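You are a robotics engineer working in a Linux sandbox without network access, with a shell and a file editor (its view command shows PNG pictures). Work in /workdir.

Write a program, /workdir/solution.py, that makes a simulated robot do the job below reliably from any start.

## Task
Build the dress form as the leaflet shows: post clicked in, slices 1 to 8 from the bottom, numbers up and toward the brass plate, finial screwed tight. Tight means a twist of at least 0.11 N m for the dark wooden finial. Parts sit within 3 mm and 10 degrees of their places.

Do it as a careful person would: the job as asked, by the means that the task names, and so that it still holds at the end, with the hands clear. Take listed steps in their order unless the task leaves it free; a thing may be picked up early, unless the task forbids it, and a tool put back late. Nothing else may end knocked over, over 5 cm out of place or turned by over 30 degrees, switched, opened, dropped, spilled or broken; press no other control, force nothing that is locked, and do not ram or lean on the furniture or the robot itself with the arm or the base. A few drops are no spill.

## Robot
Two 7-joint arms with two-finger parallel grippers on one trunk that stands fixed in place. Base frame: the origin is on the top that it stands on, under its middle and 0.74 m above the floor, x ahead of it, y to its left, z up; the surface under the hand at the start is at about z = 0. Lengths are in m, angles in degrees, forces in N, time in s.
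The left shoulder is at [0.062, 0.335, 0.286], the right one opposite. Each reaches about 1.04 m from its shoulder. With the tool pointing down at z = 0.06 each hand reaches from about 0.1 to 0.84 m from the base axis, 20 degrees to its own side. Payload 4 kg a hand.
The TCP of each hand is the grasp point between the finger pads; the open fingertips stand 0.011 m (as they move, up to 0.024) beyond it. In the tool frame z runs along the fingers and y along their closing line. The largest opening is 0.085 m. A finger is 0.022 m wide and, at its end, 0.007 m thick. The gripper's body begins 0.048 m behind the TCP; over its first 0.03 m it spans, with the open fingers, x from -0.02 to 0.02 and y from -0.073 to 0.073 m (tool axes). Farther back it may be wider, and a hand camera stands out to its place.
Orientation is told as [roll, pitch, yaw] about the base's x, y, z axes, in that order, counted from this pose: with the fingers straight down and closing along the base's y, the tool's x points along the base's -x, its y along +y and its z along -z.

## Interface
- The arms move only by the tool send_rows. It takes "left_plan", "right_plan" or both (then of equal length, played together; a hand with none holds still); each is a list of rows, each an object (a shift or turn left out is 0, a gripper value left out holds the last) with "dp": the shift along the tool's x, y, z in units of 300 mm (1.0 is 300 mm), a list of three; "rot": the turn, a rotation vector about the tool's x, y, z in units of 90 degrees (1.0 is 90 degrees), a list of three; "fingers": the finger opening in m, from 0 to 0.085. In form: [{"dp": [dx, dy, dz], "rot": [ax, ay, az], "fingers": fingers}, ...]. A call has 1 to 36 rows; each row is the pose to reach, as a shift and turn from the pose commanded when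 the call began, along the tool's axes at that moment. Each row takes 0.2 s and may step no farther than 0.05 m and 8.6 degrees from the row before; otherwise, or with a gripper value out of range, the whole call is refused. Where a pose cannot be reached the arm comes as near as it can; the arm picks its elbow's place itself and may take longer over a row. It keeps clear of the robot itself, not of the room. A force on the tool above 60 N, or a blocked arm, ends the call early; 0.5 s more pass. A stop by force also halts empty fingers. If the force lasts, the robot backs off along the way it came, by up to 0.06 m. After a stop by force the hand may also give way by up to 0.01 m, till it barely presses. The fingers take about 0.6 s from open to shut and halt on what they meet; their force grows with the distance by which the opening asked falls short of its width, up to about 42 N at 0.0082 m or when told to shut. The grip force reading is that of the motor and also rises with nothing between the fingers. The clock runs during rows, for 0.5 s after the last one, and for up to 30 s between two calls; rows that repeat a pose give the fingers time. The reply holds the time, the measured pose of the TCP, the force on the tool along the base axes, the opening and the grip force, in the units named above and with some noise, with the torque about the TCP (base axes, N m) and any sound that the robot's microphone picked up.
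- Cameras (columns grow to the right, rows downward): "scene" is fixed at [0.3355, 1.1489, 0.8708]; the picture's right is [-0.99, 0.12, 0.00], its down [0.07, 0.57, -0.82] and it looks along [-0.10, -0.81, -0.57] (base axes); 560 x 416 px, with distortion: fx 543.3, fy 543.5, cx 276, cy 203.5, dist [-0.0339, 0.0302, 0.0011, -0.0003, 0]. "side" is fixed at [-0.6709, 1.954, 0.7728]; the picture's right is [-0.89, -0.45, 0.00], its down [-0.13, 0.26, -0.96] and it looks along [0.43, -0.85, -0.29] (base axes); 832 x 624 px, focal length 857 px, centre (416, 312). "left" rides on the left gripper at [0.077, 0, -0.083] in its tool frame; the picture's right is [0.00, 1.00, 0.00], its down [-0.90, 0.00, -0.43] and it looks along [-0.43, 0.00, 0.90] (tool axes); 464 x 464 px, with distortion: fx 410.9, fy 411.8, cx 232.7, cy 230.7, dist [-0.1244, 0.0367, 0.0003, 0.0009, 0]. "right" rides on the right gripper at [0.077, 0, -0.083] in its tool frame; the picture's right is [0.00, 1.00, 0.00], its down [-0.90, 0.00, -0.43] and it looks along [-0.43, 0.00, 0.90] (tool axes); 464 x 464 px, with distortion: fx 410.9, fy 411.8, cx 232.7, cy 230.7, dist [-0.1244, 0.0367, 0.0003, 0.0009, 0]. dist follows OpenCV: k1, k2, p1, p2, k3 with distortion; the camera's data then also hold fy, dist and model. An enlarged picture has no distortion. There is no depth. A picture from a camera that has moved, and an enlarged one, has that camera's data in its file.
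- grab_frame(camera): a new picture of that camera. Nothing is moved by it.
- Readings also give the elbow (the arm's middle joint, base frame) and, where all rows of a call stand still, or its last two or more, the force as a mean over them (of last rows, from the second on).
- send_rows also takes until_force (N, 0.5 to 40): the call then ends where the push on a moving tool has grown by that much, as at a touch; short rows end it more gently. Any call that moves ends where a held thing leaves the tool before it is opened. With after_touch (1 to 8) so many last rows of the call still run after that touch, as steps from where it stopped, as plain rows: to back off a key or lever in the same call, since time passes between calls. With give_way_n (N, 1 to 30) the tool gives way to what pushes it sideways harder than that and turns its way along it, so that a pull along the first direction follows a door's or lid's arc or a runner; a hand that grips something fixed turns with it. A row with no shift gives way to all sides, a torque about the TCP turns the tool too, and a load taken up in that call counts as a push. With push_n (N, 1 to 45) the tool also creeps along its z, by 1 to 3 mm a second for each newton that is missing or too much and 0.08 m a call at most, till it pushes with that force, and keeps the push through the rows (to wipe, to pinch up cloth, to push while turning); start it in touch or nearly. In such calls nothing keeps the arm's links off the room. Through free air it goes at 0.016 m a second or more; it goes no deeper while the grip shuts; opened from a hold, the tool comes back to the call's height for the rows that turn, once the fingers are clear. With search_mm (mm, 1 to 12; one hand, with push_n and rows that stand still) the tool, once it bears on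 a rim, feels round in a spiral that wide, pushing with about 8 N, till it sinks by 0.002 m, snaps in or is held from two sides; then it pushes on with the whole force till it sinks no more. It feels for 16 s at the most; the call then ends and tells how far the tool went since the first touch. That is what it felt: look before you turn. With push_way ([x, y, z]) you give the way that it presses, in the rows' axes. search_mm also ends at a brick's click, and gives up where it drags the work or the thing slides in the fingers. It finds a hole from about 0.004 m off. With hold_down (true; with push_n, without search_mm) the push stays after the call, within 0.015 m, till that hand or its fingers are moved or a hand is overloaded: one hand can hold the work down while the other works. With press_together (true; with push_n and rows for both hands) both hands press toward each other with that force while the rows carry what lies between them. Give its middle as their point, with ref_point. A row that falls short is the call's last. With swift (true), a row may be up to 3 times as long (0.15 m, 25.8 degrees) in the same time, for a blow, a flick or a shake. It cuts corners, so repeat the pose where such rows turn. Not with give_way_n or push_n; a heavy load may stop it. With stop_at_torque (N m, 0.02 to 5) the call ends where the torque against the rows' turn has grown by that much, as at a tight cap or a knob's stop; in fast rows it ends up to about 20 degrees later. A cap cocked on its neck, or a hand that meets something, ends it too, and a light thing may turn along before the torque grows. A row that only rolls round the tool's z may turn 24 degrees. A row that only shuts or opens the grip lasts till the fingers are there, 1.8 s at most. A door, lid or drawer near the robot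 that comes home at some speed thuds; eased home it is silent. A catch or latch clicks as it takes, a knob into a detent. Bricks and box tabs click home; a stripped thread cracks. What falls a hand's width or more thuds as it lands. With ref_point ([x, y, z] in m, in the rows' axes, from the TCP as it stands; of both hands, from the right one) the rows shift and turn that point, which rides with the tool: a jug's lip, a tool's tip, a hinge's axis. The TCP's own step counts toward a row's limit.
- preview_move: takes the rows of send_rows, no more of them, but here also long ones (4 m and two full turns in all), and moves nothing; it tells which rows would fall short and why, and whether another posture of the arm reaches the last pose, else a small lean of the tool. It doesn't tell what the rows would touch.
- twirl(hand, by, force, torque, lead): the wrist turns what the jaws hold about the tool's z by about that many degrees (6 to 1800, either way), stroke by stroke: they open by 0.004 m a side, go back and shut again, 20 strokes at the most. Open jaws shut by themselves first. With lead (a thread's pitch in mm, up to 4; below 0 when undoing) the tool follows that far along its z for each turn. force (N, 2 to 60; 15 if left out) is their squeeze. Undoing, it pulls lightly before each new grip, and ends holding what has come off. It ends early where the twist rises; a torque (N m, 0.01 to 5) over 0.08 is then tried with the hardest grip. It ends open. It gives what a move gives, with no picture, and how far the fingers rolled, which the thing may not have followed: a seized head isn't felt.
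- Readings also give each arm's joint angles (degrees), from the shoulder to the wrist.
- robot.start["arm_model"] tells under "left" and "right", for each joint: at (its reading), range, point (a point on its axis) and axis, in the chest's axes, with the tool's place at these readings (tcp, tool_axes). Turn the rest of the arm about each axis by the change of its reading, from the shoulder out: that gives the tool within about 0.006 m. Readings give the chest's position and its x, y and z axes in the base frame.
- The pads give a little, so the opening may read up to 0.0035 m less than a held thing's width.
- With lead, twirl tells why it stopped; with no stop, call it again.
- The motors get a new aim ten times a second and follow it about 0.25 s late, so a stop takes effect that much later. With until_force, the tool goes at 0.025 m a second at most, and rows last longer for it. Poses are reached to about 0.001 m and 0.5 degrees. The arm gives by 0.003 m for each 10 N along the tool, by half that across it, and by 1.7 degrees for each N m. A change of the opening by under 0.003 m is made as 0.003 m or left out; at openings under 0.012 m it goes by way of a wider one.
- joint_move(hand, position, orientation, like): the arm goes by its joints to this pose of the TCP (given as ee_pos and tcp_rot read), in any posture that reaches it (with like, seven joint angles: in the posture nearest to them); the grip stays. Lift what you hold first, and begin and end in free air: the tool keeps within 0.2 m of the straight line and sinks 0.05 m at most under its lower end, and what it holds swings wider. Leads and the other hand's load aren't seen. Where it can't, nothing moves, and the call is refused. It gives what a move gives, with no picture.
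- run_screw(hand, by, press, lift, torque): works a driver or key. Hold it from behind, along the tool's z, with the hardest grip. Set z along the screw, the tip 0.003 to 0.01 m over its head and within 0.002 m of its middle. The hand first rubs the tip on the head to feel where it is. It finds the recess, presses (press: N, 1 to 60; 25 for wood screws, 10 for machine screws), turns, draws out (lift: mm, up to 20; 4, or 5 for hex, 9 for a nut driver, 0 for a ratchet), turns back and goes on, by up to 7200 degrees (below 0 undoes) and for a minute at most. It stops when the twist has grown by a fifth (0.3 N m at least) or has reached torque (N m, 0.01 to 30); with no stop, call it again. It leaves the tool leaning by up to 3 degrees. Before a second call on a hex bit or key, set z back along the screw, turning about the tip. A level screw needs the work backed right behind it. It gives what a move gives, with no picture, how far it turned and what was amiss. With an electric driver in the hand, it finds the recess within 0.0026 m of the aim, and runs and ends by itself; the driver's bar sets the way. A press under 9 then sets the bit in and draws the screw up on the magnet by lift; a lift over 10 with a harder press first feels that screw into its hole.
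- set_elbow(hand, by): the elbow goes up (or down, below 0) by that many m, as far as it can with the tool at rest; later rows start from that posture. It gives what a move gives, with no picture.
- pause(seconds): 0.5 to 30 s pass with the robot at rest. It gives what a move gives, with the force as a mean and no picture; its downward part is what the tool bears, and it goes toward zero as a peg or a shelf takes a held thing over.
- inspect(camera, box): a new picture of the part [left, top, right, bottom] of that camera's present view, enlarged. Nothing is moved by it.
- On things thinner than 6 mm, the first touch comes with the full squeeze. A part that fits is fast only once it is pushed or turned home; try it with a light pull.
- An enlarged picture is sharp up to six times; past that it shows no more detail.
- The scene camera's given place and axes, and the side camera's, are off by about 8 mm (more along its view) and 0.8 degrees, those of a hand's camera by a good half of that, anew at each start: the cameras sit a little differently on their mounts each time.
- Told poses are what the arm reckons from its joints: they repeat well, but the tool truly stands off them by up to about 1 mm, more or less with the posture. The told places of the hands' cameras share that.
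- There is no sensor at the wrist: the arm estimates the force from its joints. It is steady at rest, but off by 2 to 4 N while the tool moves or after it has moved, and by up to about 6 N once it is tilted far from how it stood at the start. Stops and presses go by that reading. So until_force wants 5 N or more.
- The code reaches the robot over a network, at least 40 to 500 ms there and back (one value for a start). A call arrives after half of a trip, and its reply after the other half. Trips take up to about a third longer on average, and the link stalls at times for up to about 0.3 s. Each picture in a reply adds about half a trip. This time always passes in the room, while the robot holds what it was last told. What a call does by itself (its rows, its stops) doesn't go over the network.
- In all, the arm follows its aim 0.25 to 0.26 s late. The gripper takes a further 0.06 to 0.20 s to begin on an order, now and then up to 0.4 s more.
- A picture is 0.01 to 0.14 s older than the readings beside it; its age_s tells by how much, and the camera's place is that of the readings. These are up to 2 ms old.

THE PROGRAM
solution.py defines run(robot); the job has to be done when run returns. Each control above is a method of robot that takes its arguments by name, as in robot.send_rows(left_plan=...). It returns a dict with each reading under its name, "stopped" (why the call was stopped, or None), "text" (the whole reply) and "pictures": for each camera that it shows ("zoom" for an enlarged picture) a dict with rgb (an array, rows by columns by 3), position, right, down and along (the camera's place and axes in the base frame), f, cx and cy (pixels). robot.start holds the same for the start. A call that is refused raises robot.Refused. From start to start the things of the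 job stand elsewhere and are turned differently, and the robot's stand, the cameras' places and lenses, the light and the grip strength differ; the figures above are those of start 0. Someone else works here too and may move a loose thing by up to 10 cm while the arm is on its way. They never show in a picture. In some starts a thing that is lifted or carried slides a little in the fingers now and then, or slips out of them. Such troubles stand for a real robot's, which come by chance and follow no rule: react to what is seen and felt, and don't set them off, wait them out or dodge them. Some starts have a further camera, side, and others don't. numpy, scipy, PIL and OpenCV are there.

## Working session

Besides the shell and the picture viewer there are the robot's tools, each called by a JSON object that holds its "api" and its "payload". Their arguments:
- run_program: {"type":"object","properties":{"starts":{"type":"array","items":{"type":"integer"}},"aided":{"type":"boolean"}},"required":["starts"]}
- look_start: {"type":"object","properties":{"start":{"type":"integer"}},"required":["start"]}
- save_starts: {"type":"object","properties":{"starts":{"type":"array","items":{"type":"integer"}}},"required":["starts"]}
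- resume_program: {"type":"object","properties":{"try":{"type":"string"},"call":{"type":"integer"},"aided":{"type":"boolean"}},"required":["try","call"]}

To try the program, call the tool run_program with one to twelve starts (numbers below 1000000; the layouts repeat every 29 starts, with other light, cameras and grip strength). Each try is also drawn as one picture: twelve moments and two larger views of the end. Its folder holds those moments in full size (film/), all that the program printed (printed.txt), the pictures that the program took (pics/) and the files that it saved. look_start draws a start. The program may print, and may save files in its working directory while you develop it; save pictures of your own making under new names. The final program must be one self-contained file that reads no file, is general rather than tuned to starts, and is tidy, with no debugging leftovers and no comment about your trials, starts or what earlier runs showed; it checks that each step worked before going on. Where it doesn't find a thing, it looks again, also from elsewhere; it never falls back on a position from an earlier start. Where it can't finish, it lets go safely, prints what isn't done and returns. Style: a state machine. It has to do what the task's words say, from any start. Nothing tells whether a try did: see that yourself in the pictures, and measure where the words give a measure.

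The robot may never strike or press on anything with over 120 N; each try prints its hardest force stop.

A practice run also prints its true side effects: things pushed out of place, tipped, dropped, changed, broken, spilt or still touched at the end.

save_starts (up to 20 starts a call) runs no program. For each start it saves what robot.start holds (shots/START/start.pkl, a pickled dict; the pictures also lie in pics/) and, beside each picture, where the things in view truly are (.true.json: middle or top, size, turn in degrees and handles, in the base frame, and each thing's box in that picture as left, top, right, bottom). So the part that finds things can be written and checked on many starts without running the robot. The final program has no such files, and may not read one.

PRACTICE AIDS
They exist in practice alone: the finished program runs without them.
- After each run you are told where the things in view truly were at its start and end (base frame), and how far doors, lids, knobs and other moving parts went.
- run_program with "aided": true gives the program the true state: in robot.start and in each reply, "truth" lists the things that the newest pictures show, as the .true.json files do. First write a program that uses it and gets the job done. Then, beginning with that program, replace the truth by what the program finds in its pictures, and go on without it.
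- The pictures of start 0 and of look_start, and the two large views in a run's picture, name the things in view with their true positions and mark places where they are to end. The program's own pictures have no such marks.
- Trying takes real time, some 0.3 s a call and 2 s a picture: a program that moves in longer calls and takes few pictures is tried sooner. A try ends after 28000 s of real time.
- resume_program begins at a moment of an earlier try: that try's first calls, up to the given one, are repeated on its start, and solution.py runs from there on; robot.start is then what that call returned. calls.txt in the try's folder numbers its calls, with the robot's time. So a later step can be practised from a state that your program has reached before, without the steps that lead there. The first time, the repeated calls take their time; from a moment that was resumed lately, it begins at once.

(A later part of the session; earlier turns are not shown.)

```bash
cd /workdir && cat src/i_looking.py src/dev.py mk.sh; cat ed.py; cat lg.sh; cat sm.py
```

```text
# --------------------------------------------------------------------------------------------------------------
# The two arms over the table, and how they look at it
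# --------------------------------------------------------------------------------------------------------------

LOOK_DOWN = hand_axes(180, CAMERA_LEAN)
SURVEY_HEIGHT = 0.55


class Crew:
    """Both arms; one works while the other waits high up."""

    def __init__(self, robot):
        link = Link(robot)
        self.left, self.right = self.arms = Arm(link, 'left'), Arm(link, 'right')
        self.table = Table()

    def other(self, arm):
        return self.right if arm is self.left else self.left

    def nearest(self, place):
        return self.left if place[1] > self.table.middle else self.right

    def obstacles(self, arm):
        other = self.other(arm)
        return self.table.solids() + other.kinematics.solids(other.joints)

    def park(self, arm):
        if not arm.parked:
            place = (0.34, arm.side * max(0.4, 0.38 + arm.side * self.table.middle), 0.66)
            arm.travel([[pose(hand_axes(180, 55) @ turn(Z, roll), place)] for roll in (0, 180)], self.obstacles(arm))
            arm.parked, arm.parked_solids = True, arm.kinematics.solids(arm.joints)

    def clear_away(self):
        for arm in self.arms:
            with suppress(Trouble):
                self.park(arm)

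    def travel(self, arm, paths):
        self.park(self.other(arm))
        return arm.travel(paths, self.obstacles(arm))

    def look_at(self, arm, point, distance, attitudes):
        self.travel(arm, [[arm.camera.viewpoint(point, distance, axes)] for axes in attitudes])

    def look_from(self, arm, point, distance, azimuth=0, slant=0):
        """Bring the camera to look at the point from about that azimuth, at that slant off the vertical."""
        self.look_at(arm, point, distance, [turn(direction(azimuth + spare + 90), slant) @ turn(Z, roll) @ LOOK_DOWN
                                            for spare in (0, -35, 35) for roll in (0, -30, 30, -60, 60)])

    def find_foot(self, arm):
        """Look down from one place after another till the foot shows."""
        known = [self.table.foot.middle[:2]] if self.table.foot else []
        for x, y in known + [(0.32, -0.08), (0.28, -0.22), (0.28, 0.08), (0.4, -0.08), (0.3, 0.25), (0.3, -0.35)]:
            self.look_from(arm, np.array([x, y, 0]), SURVEY_HEIGHT - 0.05)
            picture = arm.camera.shoot()
            arm.camera.balance(picture)
            foot = find_foot(picture, self.table.built)
            if foot:
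                return foot
        raise Trouble('the foot was not found')

    def find_form(self, arm):
        """Look aslant at the form, from about its plate's side, and note where it stands. Returns the arm that saw it."""
        table = self.table
        front = heading(table.foot.pose[:3, :3] @ PLATE)
        for looker, aside in itertools.product((arm, self.other(arm)), (0, -50, 50, -100, 100)):
            with suppress(NoWay):
                self.look_from(looker, table.foot.middle + 0.08 * Z, 0.48, front + aside, 38)
                foot = find_foot(looker.camera.shoot(), table.built)
                if foot:
                    table.foot = fit(foot, [looker.camera.shoot(foot.middle, 0.09)], LEVEL, covers=stacked(foot.pose, table.built))
                    return looker
        raise Trouble('the form was not found')

    def calibrate(self, arm):
        """Find how the camera sits on its mount, from pictures of the foot from several sides."""
        table, camera = self.table, arm.camera
        foot = self.find_foot(arm)
        if not table.foot:
            table.middle = foot.middle[1]
            table.unseen = {'left': Solid(pose(place=(0.4, table.middle + 0.66, 0)), (0.25, 0.5, TALLEST)),
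                            'right': Solid(pose(place=(0.4, table.middle - 0.66, 0)), (0.25, 0.5, TALLEST)),
                            'leaflet': Solid(pose(place=(0.68, table.middle, 0)), (0.2, 0.3, TALLEST)),
                            'middle': barrier((0, 0, 0.05), Z)}
        table.foot, pictures = foot, [camera.shoot(foot.middle, 0.08)]
        for azimuth, lean, distance in ((0, 0, 0.28), (90, 10, 0.3), (90, 45, 0.26), (165, 20, 0.24), (0, 25, 0.2)):
            attitudes = [hand_axes(180 - arm.side * azimuth + spare, lean) for spare in (0, -15, 15)]
            with suppress(NoWay):
                self.look_at(arm, foot.middle, distance, attitudes)
                pictures.append(camera.shoot(foot.middle, 0.08))
        if len(pictures) < 4 or not calibrate(foot, pictures):
            raise Trouble(f'the {arm.name} camera could not be calibrated')
        arm.calibrated = True

    def find_leaflet(self, arm):
        for spread, slant in ((0.11, 12), (0.07, 22), (0.15, 5)):
            pictures = []
            for side in (arm.side, -arm.side):
                axes = turn(X, -side * 100 * spread) @ turn(Y, -slant) @ LOOK_DOWN
                self.look_at(arm, np.array([0.55, self.table.middle, 0.08]), 0.54, [axes])
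                pictures.append(arm.camera.shoot())
            self.table.leaflet = find_leaflet(pictures)
            if self.table.leaflet:
                del self.table.unseen['leaflet']
                self.table.far_end = self.table.leaflet.frame[0, 3] + 0.04
                return
        raise Trouble('the leaflet was not found')

    def survey(self, arm, point, azimuth):
        """Look at the table about a point, from above and then aslant, and bring what is known of it up to date."""
        table, camera = self.table, arm.camera
        point = np.append(point[:2], 0)
        self.look_from(arm, point, SURVEY_HEIGHT)
        above = camera.shoot()
        table.note_boards(above)
        table.forget_moved(above)
        spots = [spot for spot, _ in patch_middles(above, table.unexplained(above, 1), 8 * MM)]
        lines = post_lines(above, table.searched(above)) if 'post' in table.missing() else []
        close = [[camera.shoot(spot, 0.065)] for spot in spots]
        if spots or lines:
            self.look_from(arm, point, SURVEY_HEIGHT - 0.05, azimuth, 28)
            aslant = camera.shoot()
            for spot, pictures in zip(spots, close):
                pictures += [camera.shoot(spot, 0.065)] if aslant.shows(spot) else []
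            table.note_parts(spots, close)
            for picture in itertools.chain(*close):
                table.note_pegs(picture)
            if 'post' in table.missing():
                self.note_post(camera, lines + post_lines(aslant, table.searched(aslant)), [above, aslant])
        table.note_clutter(above)

    def note_post(self, camera, lines, pictures):
        """Try the post lying along each line, and standing in the foot or its holder; confirm the best by its ends."""
        table, covers = self.table, self.table.bodies()
        rated = [fit_lying_post(spot, way, pictures, covers) for spot, way in lines]
        stands = [body.pose @ pose(place=TENON_IN_HOLDER * Z) for name, body in table.loose.items() if name == 'holder']
        for frame in (table.seat('post'), *stands):
            standing = fit(Body(SHAPES['post'], frame), pictures, covers=covers)
            rated.append((standing.match * ends_match(standing.pose, pictures, covers, 0.6), standing))
        for _, body in sorted(rated, key=lambda entry: -entry[0])[:2]:
            ends = [camera.shoot(apply(body.pose, (0, 0, along)), 0.05) for along in (0.035, 0.205)]
            fit(body, pictures + ends, covers=covers)
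            if body.match * ends_match(body.pose, ends, covers, 0.6) > 0.3:
                table.loose['post'] = table.settle(body)
                return


import pickle, time, os
np.set_printoptions(precision=4, suppress=True, linewidth=200)
_LOG=[None]
def log(*a):
    if _LOG[0] is None: _LOG[0]=open('log.txt','w')
    print(*a,file=_LOG[0],flush=True)
class Spy:
    def __init__(s, robot):
        s.r = robot; s.start = robot.start; s.Refused = robot.Refused; s.n = 0; s.p = 0
        s.f = open('log.pkl', 'wb'); pickle.dump(('start', {}, robot.start), s.f)
    def note(s, *a):
        pickle.dump(('note', {}, a), s.f); s.f.flush()
    def __getattr__(s, name):
        def call(**k):
            try: r = getattr(s.r, name)(**k)
            except s.Refused as e:
                log('   REFUSED', name, e); pickle.dump(('refused', k, {'text': str(e)}), s.f); raise
            s.n += 1
            q = r
            if name == 'inspect':
                z = r['pictures']['zoom']
                q = {**r, 'pictures': {'zoom': {**z, 'rgb': cv2.imencode('.png', np.asarray(z['rgb']))[1]}}}
            pickle.dump((name, k, q), s.f); s.f.flush()
            if 'left_ee_pos' in r:
                h = k.get('hand') or ('left' if 'left_plan' in k else 'right')
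                extra = [l for l in r['text'].split('\n') if l and not l.startswith(('t:', 'left_', 'right_', 'chest')) and 'joints allow' not in l]
                o = {a: b for a, b in k.items() if a not in ('hand', 'left_plan', 'right_plan', 'position', 'orientation', 'like')}
                if 'like' in k: o = 'dq %.0f' % np.abs(np.array(k['like']) - r[h + '_joint angles']).max()
                log('  ', s.n, name[:5], h[0], r['t'], r[h + '_ee_pos'], r[h + '_tcp_rot'], 'F', r[h + '_force'], 'w', r[h + '_width'], r[h + '_grasp_force'], 'q', [int(x) for x in r[h + '_joint angles']], o or '', extra or '')
            else:
                log('  ', s.n, name, k['camera'][0], k['box'], 'pic', s.p); s.p += 1
            return r
        return call
def seen_as(tag, picture, *bodies):
    with open('fits.pkl', 'ab') as f:
        pickle.dump((tag, picture.number, picture.camera.correction, picture.camera.white, [(next((n for n, s in SHAPES.items() if s is b.shape), None), b.pose.copy(), b.match) for b in bodies]), f)
_init = Picture.__init__
_count = itertools.count()
def _numbered(s, *a):
    _init(s, *a); s.number = next(_count)
Picture.__init__ = _numbered
import io
class _Pickler(pickle.Pickler):
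    def persistent_id(s, o):
        if isinstance(o, Shape): return ('shape', next((n for n, x in SHAPES.items() if x is o), 'post'))
        if isinstance(o, type) and globals().get(o.__name__) is o and o.__module__ == Job.__module__: return ('class', o.__name__)
        if isinstance(o, Spy): return ('robot', 0)
        if isinstance(o, np.ndarray) and o.ndim == 3 and o.size > 100000: return ('zeros', o.shape)
def snapshot(job, state):
    b = io.BytesIO(); _Pickler(b).dump(job); spy = job.crew.left.link.robot
    log('STATE', state.__name__, job.name, spy.n)
    with open('snaps.pkl', 'ab') as f: pickle.dump((spy.n, state.__name__, job.name, b.getvalue()), f)
def snapshots(run):
    f, out = open(f'/workdir/runs/{run}/snaps.pkl', 'rb'), []
    while True:
        try: out.append(pickle.load(f))
        except EOFError: return out
def restore(run, call, robot=None, state=None):
    class U(pickle.Unpickler):
        def persistent_load(s, p): return {'shape': lambda: SHAPES[p[1]], 'class': lambda: globals()[p[1]], 'robot': lambda: robot, 'zeros': lambda: np.zeros(p[1], np.uint8)}[p[0]]()
    n, name, _, data = next(e for e in snapshots(run) if e[0] == call and state in (None, e[1]))
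    if robot: robot.n = call
    job = U(io.BytesIO(data)).load()
    return job, getattr(job, name)
#!/bin/bash
cd /workdir; cat src/[a-z]_*.py src/dev.py $1 > solution.py; python3 -m py_compile solution.py && date
def sub(p,*pairs):
    p='/workdir/src/'+p if '/' not in p else p
    s=open(p).read()
    for a,b in pairs:
        assert s.count(a)==1,(p,a,s.count(a)); s=s.replace(a,b)
    open(p,'w').write(s)
#!/bin/bash
# lg.sh run start [from-pattern] [lines]
f=$(ls -d /workdir/runs/$1_start$2)/log.txt
sed -n "/${3:-PLAN}/,\$p" $f | grep -v ' inspect ' | sed -E "s/ q \[[^]]*\]//; s/  +/ /g; s/'push_way': \[[^]]*\],?//; s/([0-9]\.[0-9]{4})[0-9]+/\1/g" | head -${4:-60} | cut -c1-${5:-330}
"""sm.py run: one line of events per start"""
import sys,glob,re,os
for d in sorted(glob.glob(f'/workdir/runs/{sys.argv[1]}_start*'),key=os.path.getmtime):
    L=open(d+'/log.txt').read().split('\n'); st=int(d.split('start')[1]); out=[]; part=''
    def nums(l): return [float(x) for x in re.findall(r'-?\d+\.\d*(?:e-?\d+)?|-?\d+',l)]
    for l in L:
        if l.startswith('STATE'): call=l.split()[-1]
        if l.startswith('PLAN'):
            m=re.match(r'PLAN (\w+)( \d)? (\w)\w+ lean (\S+) cost (\d+) rest (\S)',l); part=m[1][:2] if not m[2] else 's'+m[2][1]
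            if m[6]!='N' or int(m[5])>150: out.append(f"{part}:{m[3]}{m[4]}/{m[5]}{'R' if m[6]!='N' else ''}")
        elif l.startswith('TROUBLE'): out.append(f'!{call} '+l[8:60]+';')
        elif l.startswith(('blocked','jammed')): out.append(part+':'+l[:5])
        elif l.startswith('snap'): out.append('snap'+l.split()[2])
        elif 'REFUSED' in l: out.append('ref')
        elif l.startswith('in hand'):
            v=nums(l[7:])
            if v[0]<.55 or max(map(abs,v[1:4]))>3.5 or max(map(abs,v[4:]))>5: out.append(f'{part}:hand{v[0]}{[round(x) for x in v[1:]]}'.replace(' ',''))
        elif l.startswith('top'):
            v=nums(l[3:])
            if v[0]<.55 or max(map(abs,v[1:4]))>2.8: out.append(f'{part}:top{v[0]}{[round(x) for x in v[1:]]}'.replace(' ',''))
        elif l.startswith('SEATED'):
            v=nums(l[l.index(' 0.'):])
            if v[0]<.55 or max(map(abs,v[1:4]))>2.8: out.append(f'{part}:seat{v[0]}{[round(x) for x in v[1:]]}'.replace(' ',''))
        elif ' twirl ' in l: out.append('tw'+re.search(r'rolled: (\d+)',l)[1]+('*' if 'stopped' in l else ''))
        else:
            m=re.search(r'heard: (\w+)',l)
            if m and m[1]!='snap': out.append(f'{part}:<{m[1]}>')
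            m=re.search(r"stopped[^:]*: ([^;']{0,45})",l)
            if m and 'as much as' not in l: out.append(f'{part}:<{m[1]}>')
    print(f'{st}(L{st%29})',' '.join(out)[:900],'|',open(d+'/printed.txt').read().strip().split('\n')[-1][:40])
```

```bash
cd /workdir && cat src/j_planning.py
```

```text
# --------------------------------------------------------------------------------------------------------------
# Planning: how to take a part, and where to bring it
# --------------------------------------------------------------------------------------------------------------

PAD_WIDTH, PAD_LENGTH, PAD_THICKNESS = 0.022, 0.0375, 0.0075
TIP_ROOM = 1.5 * MM
HOVER, RELEASE, SLIDE = 0.07, 0.009, 0.05
OVER_TIP = 0.02
GOOD_ENOUGH, DETOUR = 200, 120

# The stretches of each part's axis (mm) that the pads may bear on, each with what it costs to choose it.
HOLDS = {name: [(0, SHAPES[name].height / MM, 0)] for name in SEATS}
HOLDS.update(post=[(62, 78, 0), (87, 103, 5), (112, 128, 25), (137, 153, 60)], sleeve=[(8, 28, 0)],
             finial=[(16.4, 28.4, 0), (0, 12, 80)])

# What each degree of lean costs on the slices that taper so much that a pad's corner may squeeze them out.
SLIPPERY = {'slice 7': 3, 'slice 8': 6}


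@dataclass(eq=False)
class Grasp:
    """A tool pose on a part: where the part lies, and in the part's own frame."""
    tool: np.ndarray
    on_part: np.ndarray
    width: float
    opening: float
    cost: float


@dataclass
class Plan:
    """One carry of a part, to its seat or to a rest on the table from which it can be taken better."""
    arm: Arm
    grasp: Grasp
    rest: np.ndarray | None
    cost: float


def about_middle(shape, axes):
    return pose(axes, shape.middle - axes @ shape.middle)


def slanting_axis(shape):
    """A frame for gripping a tapering slice, rolled so that the slopes which the two pads meet are more alike."""
    below, above = shape.rings[1:3].mean(axis=1)
    return pose(swing_onto(Z, Z + unit(above - below)), below)


def handy_pose(name, body):
    """The pose to plan with: a round part has its y level, and a lying post is rolled as the jaws will roll it."""
    frame, level = body.pose.copy(), axes_along(body.pose[:3, 2], Z)
    if name in ROUND:
        frame[:3, :3] = level
    elif name == 'post' and body.tilt > 45:
        frame[:3, :3] = level @ turn(Z, 90 * round(heading(level.T @ frame[:3, 0]) / 90))
    return frame


def upward(tools):
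    """The way up that lies in the plane of the pads."""
    closing = tools[..., :3, 1]
    return unit(Z - closing * closing[..., 2:])


def backed(tools, distance):
    """The tool poses that far back on the way in, which comes half from above and half along the fingers."""
    moved = tools.copy()
    moved[..., :3, 3] += distance * unit(upward(tools) - tools[..., :3, 2])
    return moved


def withdrawn(tools):
    return tools @ pose(place=(0, 0, -HOVER))


def pad_cover(tools, line, tip):
    """How much of the line of points the pads cover, for each tool pose."""
    local = np.einsum('nji,nkj->nki', tools[:, :3, :3], line - tools[:, None, :3, 3])
    inside = np.minimum(PAD_WIDTH / 2 - np.abs(local[..., 0]), PAD_LENGTH / 2 - np.abs(local[..., 2] - tip + PAD_LENGTH / 2))
    return np.clip(0.4 + inside / (6 * MM), 0, 1).mean(axis=1)


def sameness(tool, other):
    """From 1 for two tool poses that put the fingers in the same places, to 0 for unlike ones."""
    if np.linalg.norm((tool - other)[:3, 3]) > 0.025:
        return 0.0
    closing = angle_between(tool[:3, 1], other[:3, 1])
    return max(1 - max(min(closing, 180 - closing), angle_between(tool[:3, 2], other[:3, 2])) / 45, 0.0)


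def seat_poses(name, seat):
    """All poses in which the part sits rightly on its seat."""
    yaws = np.arange(0, 360, 20) if name in ROUND else (0, 180) if name == 'post' else (0,)
    flips = (0, 180) if name in REVERSIBLE else (0,)
    return np.array([seat @ about_middle(SHAPES[name], turn(Z, yaw) @ turn(Y, flip)) for yaw in yaws for flip in flips])


def suits_seat(name, on_part):
    """The camera has to see the post's tenon, the finial's stem, and down on the disc."""
    lean = np.degrees(np.arctan2(on_part[2, 0], -on_part[2, 2]))
    low, high = {'finial': (-52, 8), 'post': (-53, -20), 'disc': (-12, 48)}.get(name, (-52, 72))
    return low < lean < high or (name in REVERSIBLE and low < (lean % 360) - 180 < high)


def rest_tilts(name):
    """The tilts at which a part may be put down, the most useful first; a slanting slice settles flat."""
    if name.startswith('slice'):
        return (0,), (40, -40, 60, -60), (180,)
    return ((93, -93),) if name == 'post' else ((0, 180) if name in REVERSIBLE else (0,), (92, -92))


def lookout(name, seated, on_part, top):
    """The tool pose, over the form and turned as for the seat, from which the camera sees past the part to the top."""
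    tool = seated @ on_part
    tool = shifted(tool, (top[2] + OVER_TIP - apply(seated, SHAPES[name].rings)[..., 2].min()) * Z)
    if name == 'post':
        return shifted(tool, 0.015 * Z - 0.07 * unit(tool[:3, 2] * (1, 1, 0)) + 0.035 * tool[:3, 1])
    sights = apply(inverse(on_part), SHAPES[name].rings) - CAMERA_PLACE
    ray = tool[:3, :3] @ turn(Y, np.degrees(np.arctan2(sights[..., 0], sights[..., 2])).max() + 11) @ Z
    eye = apply(tool, CAMERA_PLACE)
    return shifted(tool, top - eye - ray * (eye[2] - top[2]) / max(-ray[2], 0.5)) if ray[2] < -0.5 else shifted(tool, 0.03 * Z)


class Planner:
    def __init__(self, crew):
        self.crew, self.table = crew, crew.table
        self.tried = []

    def crowding(self, name, tools, opening, slack=0.0):
        """What each tool pose costs for coming close to things; it is infinite where the hand would touch."""
        if not len(tools):
            return np.zeros(0)
        balls = hand_balls(opening)
        balls[:, 3] += 0.5 * MM + 0.04 * (tip_reach(opening) - balls[:, 2])
        beside = ball_gaps(tools, balls, self.table.hindrances(name) + MAST)
        below = ball_gaps(tools, balls, self.table.supports())
        return np.where(np.minimum(beside, below) > -slack, 8000 * np.maximum(0.005 - beside, 0), np.inf)

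    def bare_grasps(self, name, frame, stretch, azimuths):
        """Tool poses that bring the pads on a stretch of the part's axis and keep off the floor, their costs and width."""
        shape, (low, high, extra) = SHAPES[name], stretch
        heights = np.linspace(low, high, 9) * MM
        block = min(shape.blocks, key=lambda block: abs(block.frame[2, 3] - heights[4]) - block.half[2])
        width = 2 * block.half[0 if azimuths[0] == 90 else 1]
        frame = frame @ (slanting_axis(shape) if name in SLIPPERY else pose(place=block.frame[:3, 3] * (1, 1, 0)))
        line, tip = apply(frame, heights[:, None] * Z), tip_reach(width)
        axes = (frame[:3, :3] @ hand_axes(np.array(azimuths)[:, None], np.arange(-180, 180, 5)[None])).reshape(-1, 3, 3)
        axes = axes[(axes[:, 2, 2] < -0.15) & (np.abs(axes[:, 2, 1]) < 0.5)]
        corners = np.array(list(itertools.product((-PAD_WIDTH / 2, PAD_WIDTH / 2), (-1, 1), [tip])))
        corners[:, 1] *= width / 2 + PAD_THICKNESS + 4 * MM
        tools = []
        for depth, spare in itertools.product((3, 8, 13), (0, 2, 5)):
            tool = np.tile(np.eye(4), (len(axes), 1, 1))
            tool[:, :3, :3], tool[:, :3, 3] = axes, line[4] - (tip - depth * MM) * axes[:, :, 2]
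            ends = np.einsum('nij,kj->nki', axes, corners) + tool[:, None, :3, 3]
            lack = (self.table.floor(ends) + TIP_ROOM - ends[..., 2]).max(axis=1, initial=0) + spare * MM
            tool[:, :3, 3] += upward(tool) * (lack / upward(tool)[:, 2])[:, None]
            tools.append(tool)
        tools = np.concatenate(tools)
        cover = pad_cover(tools, line, tip)
        cost = extra + 120 * (1 - cover) + 60 * np.abs(tools[:, 2, 1]) + 15 * (1 + tools[:, 2, 2])
        leans = np.degrees(np.arccos(np.clip(-tools[:, :3, 2] @ frame[:3, 2], -1, 1)))
        cost += SLIPPERY.get(name, 0) * np.maximum(leans - 20, 0) * (frame[2, 2] > 0.5)
        return tools[cover > 0.35], cost[cover > 0.35], width

    def grasps(self, name, body):
        """The ways to take the part that keep clear of all else, the cheapest first."""
        frame, found = handy_pose(name, body), []
        itself = Body(body.shape, frame).solids
        sides = [np.arange(0, 360, 20)] if name in ROUND else [(0, 180), (90, 270)] if name == 'post' else [(0, 180)]
        for stretch, azimuths in itertools.product(HOLDS[name], sides):
            tools, cost, width = self.bare_grasps(name, frame, stretch, azimuths)
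            cost += self.crowding(name, tools, width)
            cost[ball_gaps(tools, hand_balls(width + 4 * MM + body.shape.taper / 2), itself) < 0] = np.inf
            for spread, extra in ((0.016, 0), (0.008, 15)):
                opening, rating = max(width, 0.014) + spread, cost + extra
                for back in (0, 0.012, 0.03):
                    clear = np.flatnonzero(np.isfinite(rating))
                    way = backed(tools[clear], back)
                    rating[clear] += self.crowding(name, way, opening) / 2
                    rating[clear[ball_gaps(way, hand_balls(opening), itself) < 2 * MM]] = np.inf
                for tool, price in zip(tools[np.isfinite(rating)], rating[np.isfinite(rating)]):
                    on_part = inverse(frame) @ tool
                    if name in ROUND:
                        on_part = pose(turn(Z, 90 - heading(on_part[:3, 1]))) @ on_part
                    price += 150 * sum(sameness(tool, old) for part, old in self.tried if part == name)
                    found.append(Grasp(tool, on_part, width, opening, price))
                cost = np.where(rating < cost + extra + 8, np.inf, cost)
        return sorted(found, key=lambda grasp: grasp.cost)

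    def seat_path(self, name, seated, on_part):
        """Lookout, over the form, on the seat, and drawn back."""
        tool = seated @ on_part
        top = apply(self.table.foot.pose, (0, 0, SHAPES['foot'].height if name == 'post' else POST_TOP))
        return [lookout(name, seated, on_part, top), shifted(tool, (top[2] - SEATS[name]) * Z), tool, withdrawn(tool)]

    @staticmethod
    def rest_path(tool):
        return [shifted(tool, HOVER * Z), tool, backed(tool, HOVER)]

    def goal_costs(self, name, grasps, goals, slack=0.0):
        """What it costs the hand to bring the part to each goal pose with each grasp: [grasp, goal]."""
        costs = np.full((len(grasps), len(goals)), np.inf)
        for width in {grasp.width for grasp in grasps}:
            rows = [row for row, grasp in enumerate(grasps) if grasp.width == width]
            tools = (goals @ np.array([grasps[row].on_part for row in rows])[:, None]).reshape(-1, 4, 4)
            cost = np.where(tools[:, 2, 2] < 0.1, 0.0, np.inf)
            for opening in (width, width + RELEASE):
                cost[np.isfinite(cost)] += self.crowding(name, tools[np.isfinite(cost)], opening, slack) / 2
            costs[rows] = cost.reshape(len(rows), -1)
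        return costs

    def posture_costs(self, arm, name, paths):
        solids = self.table.solids(name) + self.crew.other(arm).parked_solids
        return arm.rate_postures(np.array(paths), solids)[0].min(axis=1) if paths else np.zeros(0)

    def carries(self, name, grasps, goals, goal_path, most):
        """The plans that take the part to one of the goals, the cheapest first; only the most likely are tried."""
        alike = {}
        for grasp in grasps:
            alike.setdefault((grasp.width, *np.round(grasp.on_part[:3].ravel(), 3) + 0.0), grasp)
        costs = dict(zip(alike, self.goal_costs(name, list(alike.values()), goals)))
        rated = [(grasp, (grasp.width, *np.round(grasp.on_part[:3].ravel(), 3) + 0.0)) for grasp in grasps]
        chosen = {}
        for grasp, key in sorted(rated, key=lambda entry: entry[0].cost + costs[entry[1]].min()):
            if np.isfinite(costs[key].min()):
                chosen.setdefault(tuple(np.round(np.append(grasp.tool[:3, :3], 5 * grasp.tool[:3, 3]), 1) + 0.0), (grasp, key))
        chosen, plans = list(chosen.values())[:400], []
        for arm in self.crew.arms:
            picks = self.posture_costs(arm, name, [[backed(g.tool, HOVER), g.tool] for g, _ in chosen])
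            order = np.argsort(picks + [grasp.cost + costs[key].min() for grasp, key in chosen])
            known = {}
            for pick, (grasp, key) in ((picks[index], chosen[index]) for index in order if np.isfinite(picks[index])):
                usable = np.flatnonzero(np.isfinite(costs[key]))
                if key not in known and sum(map(len, known.values())) < most:
                    known[key] = self.posture_costs(arm, name, [goal_path(name, goals[i], grasp.on_part) for i in usable])
                plans += [Plan(arm, grasp, goals[i], grasp.cost + pick + costs[key][i] + place)
                          for i, place in zip(usable, known.get(key, [])) if np.isfinite(place)]
        return sorted(plans, key=lambda plan: plan.cost)

    def plan(self, name, body, rests=2):
        """The next carry of a part on its way to its seat, with so many rests between at the most; or None."""
        grasps = self.grasps(name, body)
        final = [grasp for grasp in grasps if suits_seat(name, grasp.on_part)]
        direct = self.carries(name, final, seat_poses(name, self.table.seat(name)), self.seat_path, 150)
        options = [Plan(plan.arm, plan.grasp, None, plan.cost) for plan in direct[:1]]
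        if rests and not (options and options[0].cost < GOOD_ENOUGH):
            for further, tilts in enumerate(rest_tilts(name)):
                options += self.by_way_of_rest(name, grasps, tilts, min(further, rests - 1))
                if options:
                    break
        return min(options, key=lambda plan: plan.cost, default=None)

    def to_free_spot(self, name, grasps, attitudes):
        """The plans that put the part down at a roomy place in one of the attitudes, turned any way."""
        shape, solids = SHAPES[name], self.table.hindrances(name)
        goals = [resting(shape, turn(Z, yaw) @ axes, spot, spot[2]).pose
                 for spot in self.table.free_spots(name, 4) for yaw in range(0, 360, 30) for axes in attitudes]
        goals = np.array([goal for goal in goals if distances(apply(goal, shape.points[::9]), solids).min() > 0.01])
        if not len(goals):
            return []
        return self.carries(name, grasps[:900], goals, lambda _, rest, on_part: self.rest_path(rest @ on_part), 500)

    def out_of_corner(self, name, body):
        """A plan that only gets the part to where there is more room, as it lies; or None."""
        return next(iter(self.to_free_spot(name, self.grasps(name, body), [handy_pose(name, body)[:3, :3]])), None)

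    def slides(self, name, body):
        """The paths (above, on, moved) on which the shut fingertips can drag a hemmed-in part to more room."""
        table, points = self.table, apply(body.pose, body.shape.points[::5])
        solids = table.hindrances(name) + table.foot.solids + MAST + [arm.kinematics.column for arm in self.crew.arms]
        ways = direction(np.arange(0, 360, 15))[:, None] * np.linspace(0, SLIDE, 9)[:, None]
        moved = points + ways[:, :, None]
        room, sunk = distances(moved, solids).min(axis=2), (table.floor(moved, 0) - moved[..., 2]).max(axis=2)
        free = (room > np.minimum(room[:, :1], 4 * MM) - MM) & (sunk < np.maximum(sunk[:, :1], 0) + 2 * MM)
        gain = np.cumprod(free, axis=1) * (room - room[:, :1])
        if gain.max() < 5 * MM:
            return []
        way, top = ways.reshape(-1, 3)[gain.argmax()], points[points[:, 2] > points[:, 2].max() - 3 * MM].mean(axis=0)
        axes = hand_axes(np.arange(0, 360, 30)[:, None], np.array([0, -20, 20])[None]).reshape(-1, 3, 3)
        tools = np.array([pose(tool_axes, top - tip_reach(0) * tool_axes[:, 2]) for tool_axes in axes])
        clear = self.crowding(name, tools, 0) + self.crowding(name, shifted(tools, way), 0)
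        return [[shifted(tool, HOVER * Z), tool, shifted(tool, way)] for tool in tools[clear < clear.min() + 20]]

    def by_way_of_rest(self, name, grasps, tilts, rests):
        attitudes = [turn(Y, tilt) @ turn(Z, roll) for tilt in tilts for roll in ((0, 90) if name == 'post' else (0,))]
        options, tried = [], []
        for plan in self.to_free_spot(name, grasps, attitudes):
            body = self.table.settled(name, Body(SHAPES[name], plan.rest))
            look = np.append(body.middle, body.pose[:3, 2] if name in ROUND else body.pose[:3, :3])
            if len(options) < 3 and len(tried) < 10 and all(np.abs(look - old).max() > 0.1 for old in tried):
                tried.append(look)
                onward = self.plan(name, body, rests)
                options += [Plan(plan.arm, plan.grasp, plan.rest, plan.cost + onward.cost / 2 + DETOUR)] if onward else []
        return options
```

```bash
cd /workdir && for s in 164 165 166 167 168 169 170 171 172 173; do echo "== $s"; sed -n '/STATE screw_on/,$p' runs/025_start$s/log.txt | grep -E 'twirl' | sed -E "s/  +/ /g; s/\{'by'[^}]*\}//; s/F \[[^]]*\]//" | cut -c1-260; done
```

```text
== 164
 403 twirl r 851.3 [0.2649, -0.1215, 0.2723] [-0.5, -0.2, -148.6]  w 0.0405 0.0 q [-71, -4, -108, 111, -5, 67, -3]  ['fingers rolled: 666.0', 'strokes: 5']
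 404 twirl r 900.0 [0.2647, -0.1215, 0.2708] [0.9, 0.3, 31.1]  w 0.0396 0.1 q [-77, -52, -59, 111, -43, 99, -125]  ['fingers rolled: 720.0', 'strokes: 5']
 405 twirl r 958.0 [0.2636, -0.1205, 0.2694] [1.5, 0.0, 30.7]  w 0.0407 0.1 q [-78, -53, -58, 112, -44, 100, -123]  ['fingers rolled: 720.0', 'strokes: 5']
 406 twirl r 1010.4 [0.2674, -0.1198, 0.272] [-1.6, -1.6, 158.2]  w 0.04 0.1 q [-61, -16, -85, 111, -19, 70, -38]  ['fingers rolled: 401.0', 'strokes: 5', 'stopped: the twist at the wrist rose to the torque asked for']
 407 twirl r 1026.1 [0.2722, -0.123, 0.2689] [-1.5, -1.9, 142.8]  w 0.0 40.9 q [-64, -20, -82, 112, -23, 72, -47]  ['fingers rolled: 1.0', 'strokes: 1', 'stopped: the grip shut on nothing']
 408 twirl r 1040.5 [0.276, -0.1273, 0.2661] [-0.9, -1.6, 127.8]  w 0.0 41.3 q [-66, -24, -79, 112, -27, 74, -56]  ['fingers rolled: 11.0', 'strokes: 1', 'stopped: the grip shut on nothing']
 424 twirl r 1081.8 [0.2569, -0.1112, 0.2695] [0.3, 0.1, 131.4]  w 0.0392 0.1 q [-60, -14, -91, 111, -14, 69, -74]  ['fingers rolled: 1.0', 'strokes: 2', 'stopped: the twist at the wrist rose to the torque asked for']
 425 twirl r 1093.3 [0.2569, -0.1112, 0.2697] [0.3, 0.1, 127.4]  w 0.0392 0.1 q [-60, -15, -89, 111, -16, 70, -76]  ['fingers rolled: 1.0', 'strokes: 2', 'stopped: the twist at the wrist rose to the torque asked for']
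== 165
 455 twirl r 949.2 [0.2725, -0.0251, 0.274] [0.5, 0.0, 165.4]  w 0.0388 0.0 q [52, 11, -3, 100, 1, 69, -70]  ['fingers rolled: 720.0', 'strokes: 5']
 456 twirl r 1008.2 [0.2733, -0.025, 0.2721] [1.2, -0.3, 164.7]  w 0.0392 0.0 q [45, 12, -11, 99, 2, 69, -73]  ['fingers rolled: 720.0', 'strokes: 6']
 457 twirl r 1059.9 [0.2729, -0.0249, 0.2718] [-0.4, -1.1, -105.8]  w 0.0396 0.0 q [33, 13, -27, 99, 6, 69, 12]  ['fingers rolled: 451.0', 'strokes: 6', 'stopped: the twist at the wrist rose to the torque asked for']
 458 twirl r 1071.3 [0.273, -0.0249, 0.2718] [-0.8, -1.1, -105.9]  w 0.0408 0.0 q [32, 13, -27, 99, 6, 69, 12]  ['fingers rolled: 0.0', 'strokes: 2', 'stopped: the twist at the wrist rose to the torque asked for']
== 166
 463 twirl r 971.0 [0.256, -0.1293, 0.2726] [0.3, 0.4, 94.8]  w 0.0393 0.2 q [28, 0, -16, 113, 0, 67, -130]  ['fingers rolled: 720.0', 'strokes: 5']
 464 twirl r 1029.8 [0.256, -0.1292, 0.2705] [0.2, -0.5, 94.6]  w 0.0393 0.0 q [23, 0, -21, 114, 0, 66, -129]  ['fingers rolled: 720.0', 'strokes: 5']
 465 twirl r 1081.1 [0.2564, -0.1291, 0.2693] [-1.1, -0.4, -100.5]  w 0.0396 0.1 q [22, 0, -21, 113, 0, 66, 35]  ['fingers rolled: 419.0', 'strokes: 5', 'stopped: the twist at the wrist rose to the torque asked for']
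 466 twirl r 1092.7 [0.2564, -0.1292, 0.2694] [-1.1, -0.4, -105.0]  w 0.0408 0.0 q [22, 0, -21, 113, 0, 66, 30]  ['fingers rolled: 1.0', 'strokes: 2', 'stopped: the twist at the wrist rose to the torque asked for']
== 167
 450 twirl r 961.0 [0.2356, -0.1316, 0.2737] [0.8, 0.3, -175.9]  w 0.0407 0.0 q [29, -2, -18, 115, 0, 67, -43]  ['fingers rolled: 720.0', 'strokes: 6']
 451 twirl r 1021.8 [0.2353, -0.1318, 0.2704] [0.7, 0.2, -176.1]  w 0.0407 0.1 q [24, -2, -23, 115, 0, 66, -43]  ['fingers rolled: 720.0', 'strokes: 6']
 452 twirl r 1074.5 [0.2349, -0.1313, 0.2682] [1.2, -0.1, -135.2]  w 0.0407 0.0 q [24, -2, -24, 116, 0, 66, -3]  ['fingers rolled: 483.0', 'strokes: 6', 'stopped: the twist at the wrist rose to the torque asked for']
 453 twirl r 1085.6 [0.2345, -0.1313, 0.2684] [1.2, -0.1, -135.9]  w 0.0407 0.0 q [24, -2, -24, 116, 0, 66, -4]  ['fingers rolled: 0.0', 'strokes: 2', 'stopped: the twist at the wrist rose to the torque asked for']
== 168
 415 twirl l 868.4 [0.2558, -0.0765, 0.2744] [-0.1, -0.4, -15.0]  w 0.0392 0.1 q [31, 29, -53, 85, 24, 76, 108]  ['fingers rolled: 720.0', 'strokes: 5']
 416 twirl l 927.0 [0.2561, -0.0767, 0.2727] [-1.0, -0.8, -15.2]  w 0.0392 0.0 q [30, 29, -54, 86, 24, 75, 108]  ['fingers rolled: 720.0', 'strokes: 5']
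 417 twirl l 969.3 [0.2557, -0.0765, 0.2723] [-0.6, -1.1, -25.4]  w 0.0392 0.1 q [28, 31, -58, 86, 28, 76, 116]  ['fingers rolled: 402.0', 'strokes: 4', 'stopped: the twist at the wrist rose to the torque asked for']
 418 twirl l 981.1 [0.2557, -0.0764, 0.2723] [-0.6, -1.1, -30.4]  w 0.0396 0.1 q [27, 31, -60, 86, 28, 76, 120]  ['fingers rolled: 1.0', 'strokes: 2', 'stopped: the twist at the wrist rose to the torque asked for']
== 169
 483 twirl l 1002.1 [0.2265, -0.2341, 0.2751] [0.1, -0.2, 5.1]  w 0.0397 0.0 q [60, 44, -33, 51, 23, 89, 88]  ['fingers rolled: 720.0', 'strokes: 5']
 484 twirl l 1061.0 [0.226, -0.2339, 0.2733] [-0.7, -0.5, 4.7]  w 0.0397 0.1 q [60, 43, -32, 53, 22, 86, 89]  ['fingers rolled: 720.0', 'strokes: 5']
 485 twirl l 1103.2 [0.2267, -0.234, 0.2728] [-1.1, -0.7, -4.6]  w 0.0408 0.1 q [59, 43, -34, 54, 23, 86, 97]  ['fingers rolled: 402.0', 'strokes: 4', 'stopped: the twist at the wrist rose to the torque asked for']
 486 twirl l 1115.2 [0.2267, -0.234, 0.2729] [-1.2, -0.7, -9.0]  w 0.0408 0.0 q [58, 43, -35, 54, 24, 86, 101]  ['fingers rolled: 2.0', 'strokes: 2', 'stopped: the twist at the wrist rose to the torque asked for']
== 170
 439 twirl l 837.7 [0.3274, -0.0615, 0.2739] [0.8, 0.1, 0.1]  w 0.0396 0.0 q [29, 30, -43, 80, 21, 78, 106]  ['fingers rolled: 720.0', 'strokes: 5']
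 440 twirl l 896.0 [0.3259, -0.0605, 0.2718] [1.5, -0.5, -0.2]  w 0.04 0.0 q [29, 31, -44, 80, 22, 78, 105]  ['fingers rolled: 720.0', 'strokes: 5']
 441 twirl l 959.5 [0.3259, -0.0605, 0.271] [-0.7, -1.4, 99.5]  w 0.0408 0.0 q [41, 26, -23, 80, 12, 75, 14]  ['fingers rolled: 620.0', 'strokes: 6', 'stopped: the twist at the wrist rose to the torque asked for']
 442 twirl l 970.8 [0.3257, -0.0606, 0.271] [-0.9, -1.4, 99.1]  w 0.0408 0.1 q [41, 26, -24, 81, 12, 75, 14]  ['fingers rolled: 0.0', 'strokes: 2', 'stopped: the twist at the wrist rose to the torque asked for']
== 171
 401 twirl r 994.8 [0.3154, -0.0811, 0.2752] [0.2, 0.3, 148.8]  w 0.0393 0.1 q [27, 10, -20, 102, 4, 68, -79]  ['fingers rolled: 720.0', 'strokes: 5']
 402 twirl r 1053.2 [0.3158, -0.081, 0.2741] [1.2, 0.7, 148.1]  w 0.0393 0.0 q [32, 10, -14, 101, 3, 69, -80]  ['fingers rolled: 720.0', 'strokes: 5']
 403 twirl r 1095.8 [0.3154, -0.0807, 0.2723] [0.9, 0.8, 138.8]  w 0.0395 0.1 q [35, 10, -11, 102, 3, 68, -88]  ['fingers rolled: 402.0', 'strokes: 4', 'stopped: the twist at the wrist rose to the torque asked for']
 404 twirl r 1108.2 [0.3154, -0.0808, 0.2724] [1.0, 0.8, 134.5]  w 0.0395 0.0 q [35, 10, -10, 102, 2, 68, -92]  ['fingers rolled: 2.0', 'strokes: 2', 'stopped: the twist at the wrist rose to the torque asked for']
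== 172
 397 twirl l 802.4 [0.3071, 0.0295, 0.2745] [0.5, -0.3, 33.8]  w 0.0395 0.1 q [14, 19, -48, 96, 15, 71, 79]  ['fingers rolled: 720.0', 'strokes: 5']
 398 twirl l 861.6 [0.3083, 0.0292, 0.2725] [1.4, -0.7, 32.8]  w 0.0409 0.0 q [14, 21, -50, 95, 17, 73, 78]  ['fingers rolled: 720.0', 'strokes: 6']
 399 twirl l 903.1 [0.3085, 0.0304, 0.2718] [2.5, -0.2, 21.1]  w 0.0399 0.0 q [13, 22, -52, 94, 18, 74, 89]  ['fingers rolled: 416.0', 'strokes: 5', 'stopped: the twist at the wrist rose to the torque asked for']
 400 twirl l 914.4 [0.3085, 0.0303, 0.2718] [2.5, 0.0, 17.0]  w 0.0409 0.0 q [13, 22, -53, 94, 19, 74, 92]  ['fingers rolled: 1.0', 'strokes: 2', 'stopped: the twist at the wrist rose to the torque asked for']
== 173
 458 twirl r 922.7 [0.2538, -0.0792, 0.2739] [-0.1, -0.3, 170.1]  w 0.0393 0.1 q [33, 4, -19, 108, 1, 67, -63]  ['fingers rolled: 720.0', 'strokes: 6']
 459 twirl r 982.5 [0.2537, -0.0794, 0.2724] [-0.3, -0.3, 170.0]  w 0.0393 0.0 q [31, 4, -21, 108, 1, 66, -63]  ['fingers rolled: 720.0', 'strokes: 6']
 460 twirl r 1024.2 [0.2546, -0.0794, 0.271] [-0.6, -0.2, 150.0]  w 0.0396 0.0 q [32, 4, -20, 109, 1, 66, -83]  ['fingers rolled: 412.0', 'strokes: 5', 'stopped: the twist at the wrist rose to the torque asked for']
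 461 twirl r 1035.8 [0.2548, -0.0795, 0.2711] [-0.5, -0.1, 148.7]  w 0.0396 0.0 q [32, 4, -20, 109, 1, 66, -84]  ['fingers rolled: 1.0', 'strokes: 2', 'stopped: the twist at the wrist rose to the torque asked for']
```

View /workdir/my/s1.png

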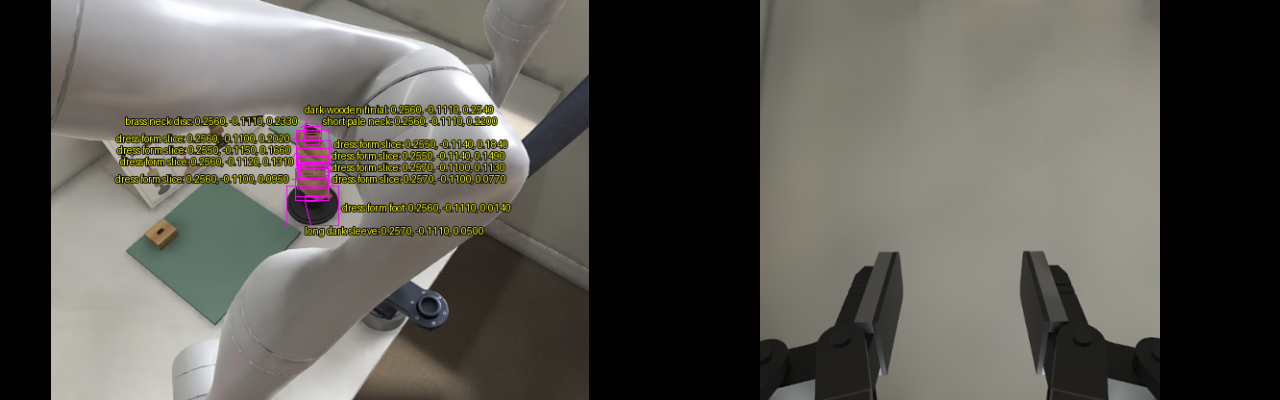

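```bash
cd /workdir && grep -n "effort(\|THREAD_\|\.twirl(" src/*.py | cut -c1-170; cat src/e_shapes.py | sed -n 1,131p; ls runs/025_start170 | head -20
```

```text
src/c_arm.py:94:            reply = self.link.call('twirl', hand=self.name, by=min(by, 720), force=20, torque=twist, lead=THREAD_PITCH / MM)
src/c_arm.py:121:    def effort(self, joints, start=None):
src/c_arm.py:129:        cost += self.effort(joints)
src/e_shapes.py:114:THREAD_LENGTH, THREAD_PITCH = 6 * MM, 1 * MM
src/k_job.py:371:        finial = self.seen_at(seat) or self.seen_at(shifted(seat, -THREAD_LENGTH * Z))
src/k_job.py:378:        taut = arm.twirl(MOST_TURNING, TWIST) and (arm.twirl(30, FIRM_TWIST) or arm.twirl(30, TWIST))
src/k_job.py:381:        if not (self.seen_at(shifted(finial.pose, (SEATS['finial'] - THREAD_LENGTH - finial.pose[2, 3]) * Z)) and taut):


# --------------------------------------------------------------------------------------------------------------
# The shapes of the parts. A part's frame has its origin in the middle of its underside, z up along the post and
# x along the slot; the brass plate and the numbers lie toward -y. The rings of a shape are given in millimetres.
# --------------------------------------------------------------------------------------------------------------

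AROUND = np.radians(np.arange(0, 360, 9))
CIRCLE = np.column_stack([np.cos(AROUND), np.sin(AROUND)])
SQUARE = CIRCLE / np.abs(CIRCLE).max(axis=1, keepdims=True)


def oval(z, length, width=None, forward=0.0, outline=CIRCLE):
    points = outline * (length / 2, (length if width is None else width) / 2) - (0, forward)
    return np.column_stack([points, np.full(len(points), z)]) * MM


def oblong(z, length, width, forward=0.0):
    return oval(z, length, width, forward, SQUARE)


def block_about(rings):
    points = np.vstack(rings)
    low, high = points.min(axis=0), points.max(axis=0)
    middle, half = (low + high) / 2, (high - low) / 2
    cornered = (np.abs(points - middle) > 0.95 * half).all(axis=1).any()
    return Solid(pose(place=middle), half, 0.0 if cornered else half[:2].min())


class Shape:
    """Surfaces, each drawn through a list of rings that runs up its outside, and the edges that they may show."""

    def __init__(self, *surfaces):
        self.rings = np.array(surfaces[0])
        quads, edges = [], []
        for rings in map(np.array, surfaces):
            rings = np.concatenate([rings, rings[:1]])
            ahead = np.roll(rings, -1, axis=1)
            corners = np.stack([rings[:-1], ahead[:-1], ahead[1:], rings[1:]], axis=2)
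            normals = unit(np.cross(corners[:, :, 2] - corners[:, :, 0], corners[:, :, 3] - corners[:, :, 1]))
            quads.append(np.concatenate([corners, normals[:, :, None]], axis=2).reshape(-1, 5, 3))
            edges += [np.stack([rings[:-1], ahead[:-1], normals, np.roll(normals, 1, axis=0)], axis=2),
                      np.stack([rings[:-1], rings[1:], normals, np.roll(normals, 1, axis=1)], axis=2)]
        quads = np.concatenate(quads)
        self.quads, self.normals = quads[:, :4], quads[:, 4]
        start, end, left, right = np.concatenate([e.reshape(-1, 4, 3) for e in edges]).transpose(1, 0, 2)
        length, bend = np.linalg.norm(end - start, axis=1), (left * right).sum(axis=1)
        real = (bend < 0.9999) & (length > 0) & left.any(axis=1) & right.any(axis=1)
        counts = np.ceil(length / (4 * MM)).astype(int) * real
        index = np.repeat(np.arange(len(counts)), counts)
        share = np.concatenate([(np.arange(count) + 0.5) / count for count in counts])[:, None]
        self.points, self.tangents = start[index] + share * (end - start)[index], unit(end - start)[index]
        self.sides, self.sharp = np.stack([left[index], right[index]]), bend[index] < 0.8
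        self.spans = length[index] / counts[index]
        low, high = self.rings.min(axis=(0, 1)), self.rings.max(axis=(0, 1))
        self.middle, self.half, self.height = (low + high) / 2, (high - low) / 2, high[2]
        self.taper = max(np.ptp(self.rings[1, :, 1]) - np.ptp(self.rings[2, :, 1]), 0.0)
        self.blocks = [block_about(pair) for pair in zip(self.rings, self.rings[1:]) if pair[1][0, 2] > pair[0][0, 2]]

    def edges(self, eye):
        """The indices of the edge points that face an eye given in the part's frame, and which are on an outline."""
        facing = (self.sides * (eye - self.points)).sum(axis=2) > 0
        outline = facing[0] != facing[1]
        index = np.flatnonzero(outline | (facing[0] & self.sharp))
        return index, outline[index]

    def hides(self, eye, points):
        """Which of the points the shape hides from the eye, all in the part's frame."""
        front = ((eye - self.quads[:, 0]) * self.normals).sum(axis=1) > 1e-6
        corners, normals, sights = self.quads[front] - eye, self.normals[front], points - eye
        walls = np.cross(corners, np.roll(corners, -1, axis=1))
        within = (sights @ walls.reshape(-1, 3).T).reshape(len(points), len(corners), 4).max(axis=2) <= 0
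        behind = sights @ normals.T < (corners[:, 0] * normals).sum(axis=1) - 0.15 * MM
        return (within & behind).any(axis=1)


def tube(height, outer, bore):
    return Shape([oval(0, bore), oval(0, outer), oval(height, outer), oval(height, bore)])


SLOT, BAR = (15.0, 9.2), (13.7, 7.9)
TENON = [oval(0, 0), oblong(0, *BAR), oblong(20, *BAR), oval(20, 29.8), oval(23.8, 29.8), oblong(23.8, *BAR)]
STUD = [oblong(214.4, *BAR), oblong(220.5, 6.1, 6.1), oval(220.5, 5.9), oval(237.2, 5.9), oval(238.2, 4), oval(238.2, 0)]
BRASS_PLATE = [oblong(13, 0, 0, 37.2), oblong(13.1, 34, 13.8, 37.2), oblong(13.1, 0, 0, 37.2)]
BODY_CUTS = [(86, 54, 0), (90, 58, -1), (80, 52, -1), (62, 43, 0), (66, 46, 1.5), (78, 56, 4), (82, 54, 3), (92, 44, 0),
             (44, 34, 0)]
SHAPES = {
    'foot': Shape([oval(0, 0), oval(0, 116), oval(7.3, 116), oval(7.3, 104.6), oval(12, 99.5), oval(12, 50.8),
                   oval(28, 38.5), oblong(28, 14.8, 8.8), oblong(8, 14.8, 8.8), oval(8, 0)], BRASS_PLATE),
    'post': Shape(TENON + STUD),
    'sleeve': tube(36, 30, 17.4),
    **{f'slice {number}': Shape([oblong(0, *SLOT), oval(0, *below), oval(18, *above), oblong(18, *SLOT)])
       for number, (below, above) in enumerate(zip(BODY_CUTS, BODY_CUTS[1:]), 1)},
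    'neck': tube(18, 28, 17.4),
    'disc': tube(8, 32, 7.2),
    'finial': Shape([oval(0, 6.6), oval(0, 18), oval(12, 18), oval(16.4, 28), oval(28.4, 27.4), oval(34.2, 8),
                     oval(34.2, 0), oval(14, 0), oval(14, 6.6)]),
    'holder': Shape([oval(0, 0), oblong(0, 50, 45), oblong(23, 50, 45), oblong(23, 15.5, 9.5), oblong(3, 15.5, 9.5),
                     oval(3, 0)]),
}
COLLAR = Shape([oval(20, 20), oval(20, 29.8), oval(23.8, 29.8), oval(23.8, 20)])
POST_END, POST_TIP, PLATE_ALONE = Shape(TENON), Shape(STUD), Shape(BRASS_PLATE)
COLOURS = {name: {'sleeve': 'dark', 'finial': 'dark', 'disc': 'brass'}.get(name, 'pale')
           for name in SHAPES if name not in ('foot', 'post')}
ROUND = ('sleeve', 'neck', 'disc', 'finial')
REVERSIBLE = ('sleeve', 'neck', 'disc')
PLATE = np.array([0, -37.2, 13.1]) * MM
TENON_IN_HOLDER = 4 * MM

# The leaflet's order, with the height of each part's underside over that of the foot. The finial's seat is the start
# of the thread, from which it is screwed down on the disc.
SEATS = {'post': 8 * MM, 'sleeve': 32 * MM, **{f'slice {n + 1}': (68 + 17.9 * n) * MM for n in range(8)},
         'neck': 211 * MM, 'disc': 229 * MM, 'finial': 243 * MM}
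THREAD_LENGTH, THREAD_PITCH = 6 * MM, 1 * MM
POST_TOP = SEATS['post'] + SHAPES['post'].height

DIGITS = np.array([[[cell == '#' for cell in digit] for digit in line.split()] for line in """
    ....##..  ..####..  ..####..  ...####.  .######.  ..####..  .######.  ..####..
    ..####..  .######.  .######.  ..#####.  .######.  .######.  .######.  .######.
    ..####..  .######.  .######.  ..#####.  .###....  .###.##.  ....###.  .##..##.
    ...###..  .##..##.  .##..##.  ..#####.  .##.....  .##..##.  ....###.  .##..##.
    ...###..  .##..##.  ....###.  ..#####.  .######.  .##.....  ....##..  .######.
    ...###..  ....###.  ...####.  .##.###.  .######.  .#####..  ...###..  ..####..
    ...###..  ....##..  ...####.  .##.###.  .##..##.  .######.  ...###..  .######.
    ...###..  ...###..  ....###.  .##.###.  .....##.  .##..##.  ...##...  .##..##.
    ...###..  ..###...  .##..##.  .##.###.  .##..##.  .##..##.  ..###...  .##..##.
    ...###..  ..##....  .##..##.  #######.  .##..##.  .##..##.  ..###...  .##..##.
    ...###..  .####...  .######.  .######.  .######.  .######.  ..##....  .######.
    ...###..  .######.  .######.  ....###.  .######.  .######.  ..##....  .######.
    ...###..  .######.  ..####..  ....###.  ..####..  ..####..  ..##....  ..####..
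""".strip().splitlines()], float).transpose(1, 0, 2)
calls.txt
film
film.png
fits.pkl
log.pkl
log.txt
pics
printed.txt
snaps.pkl
solution.py
```

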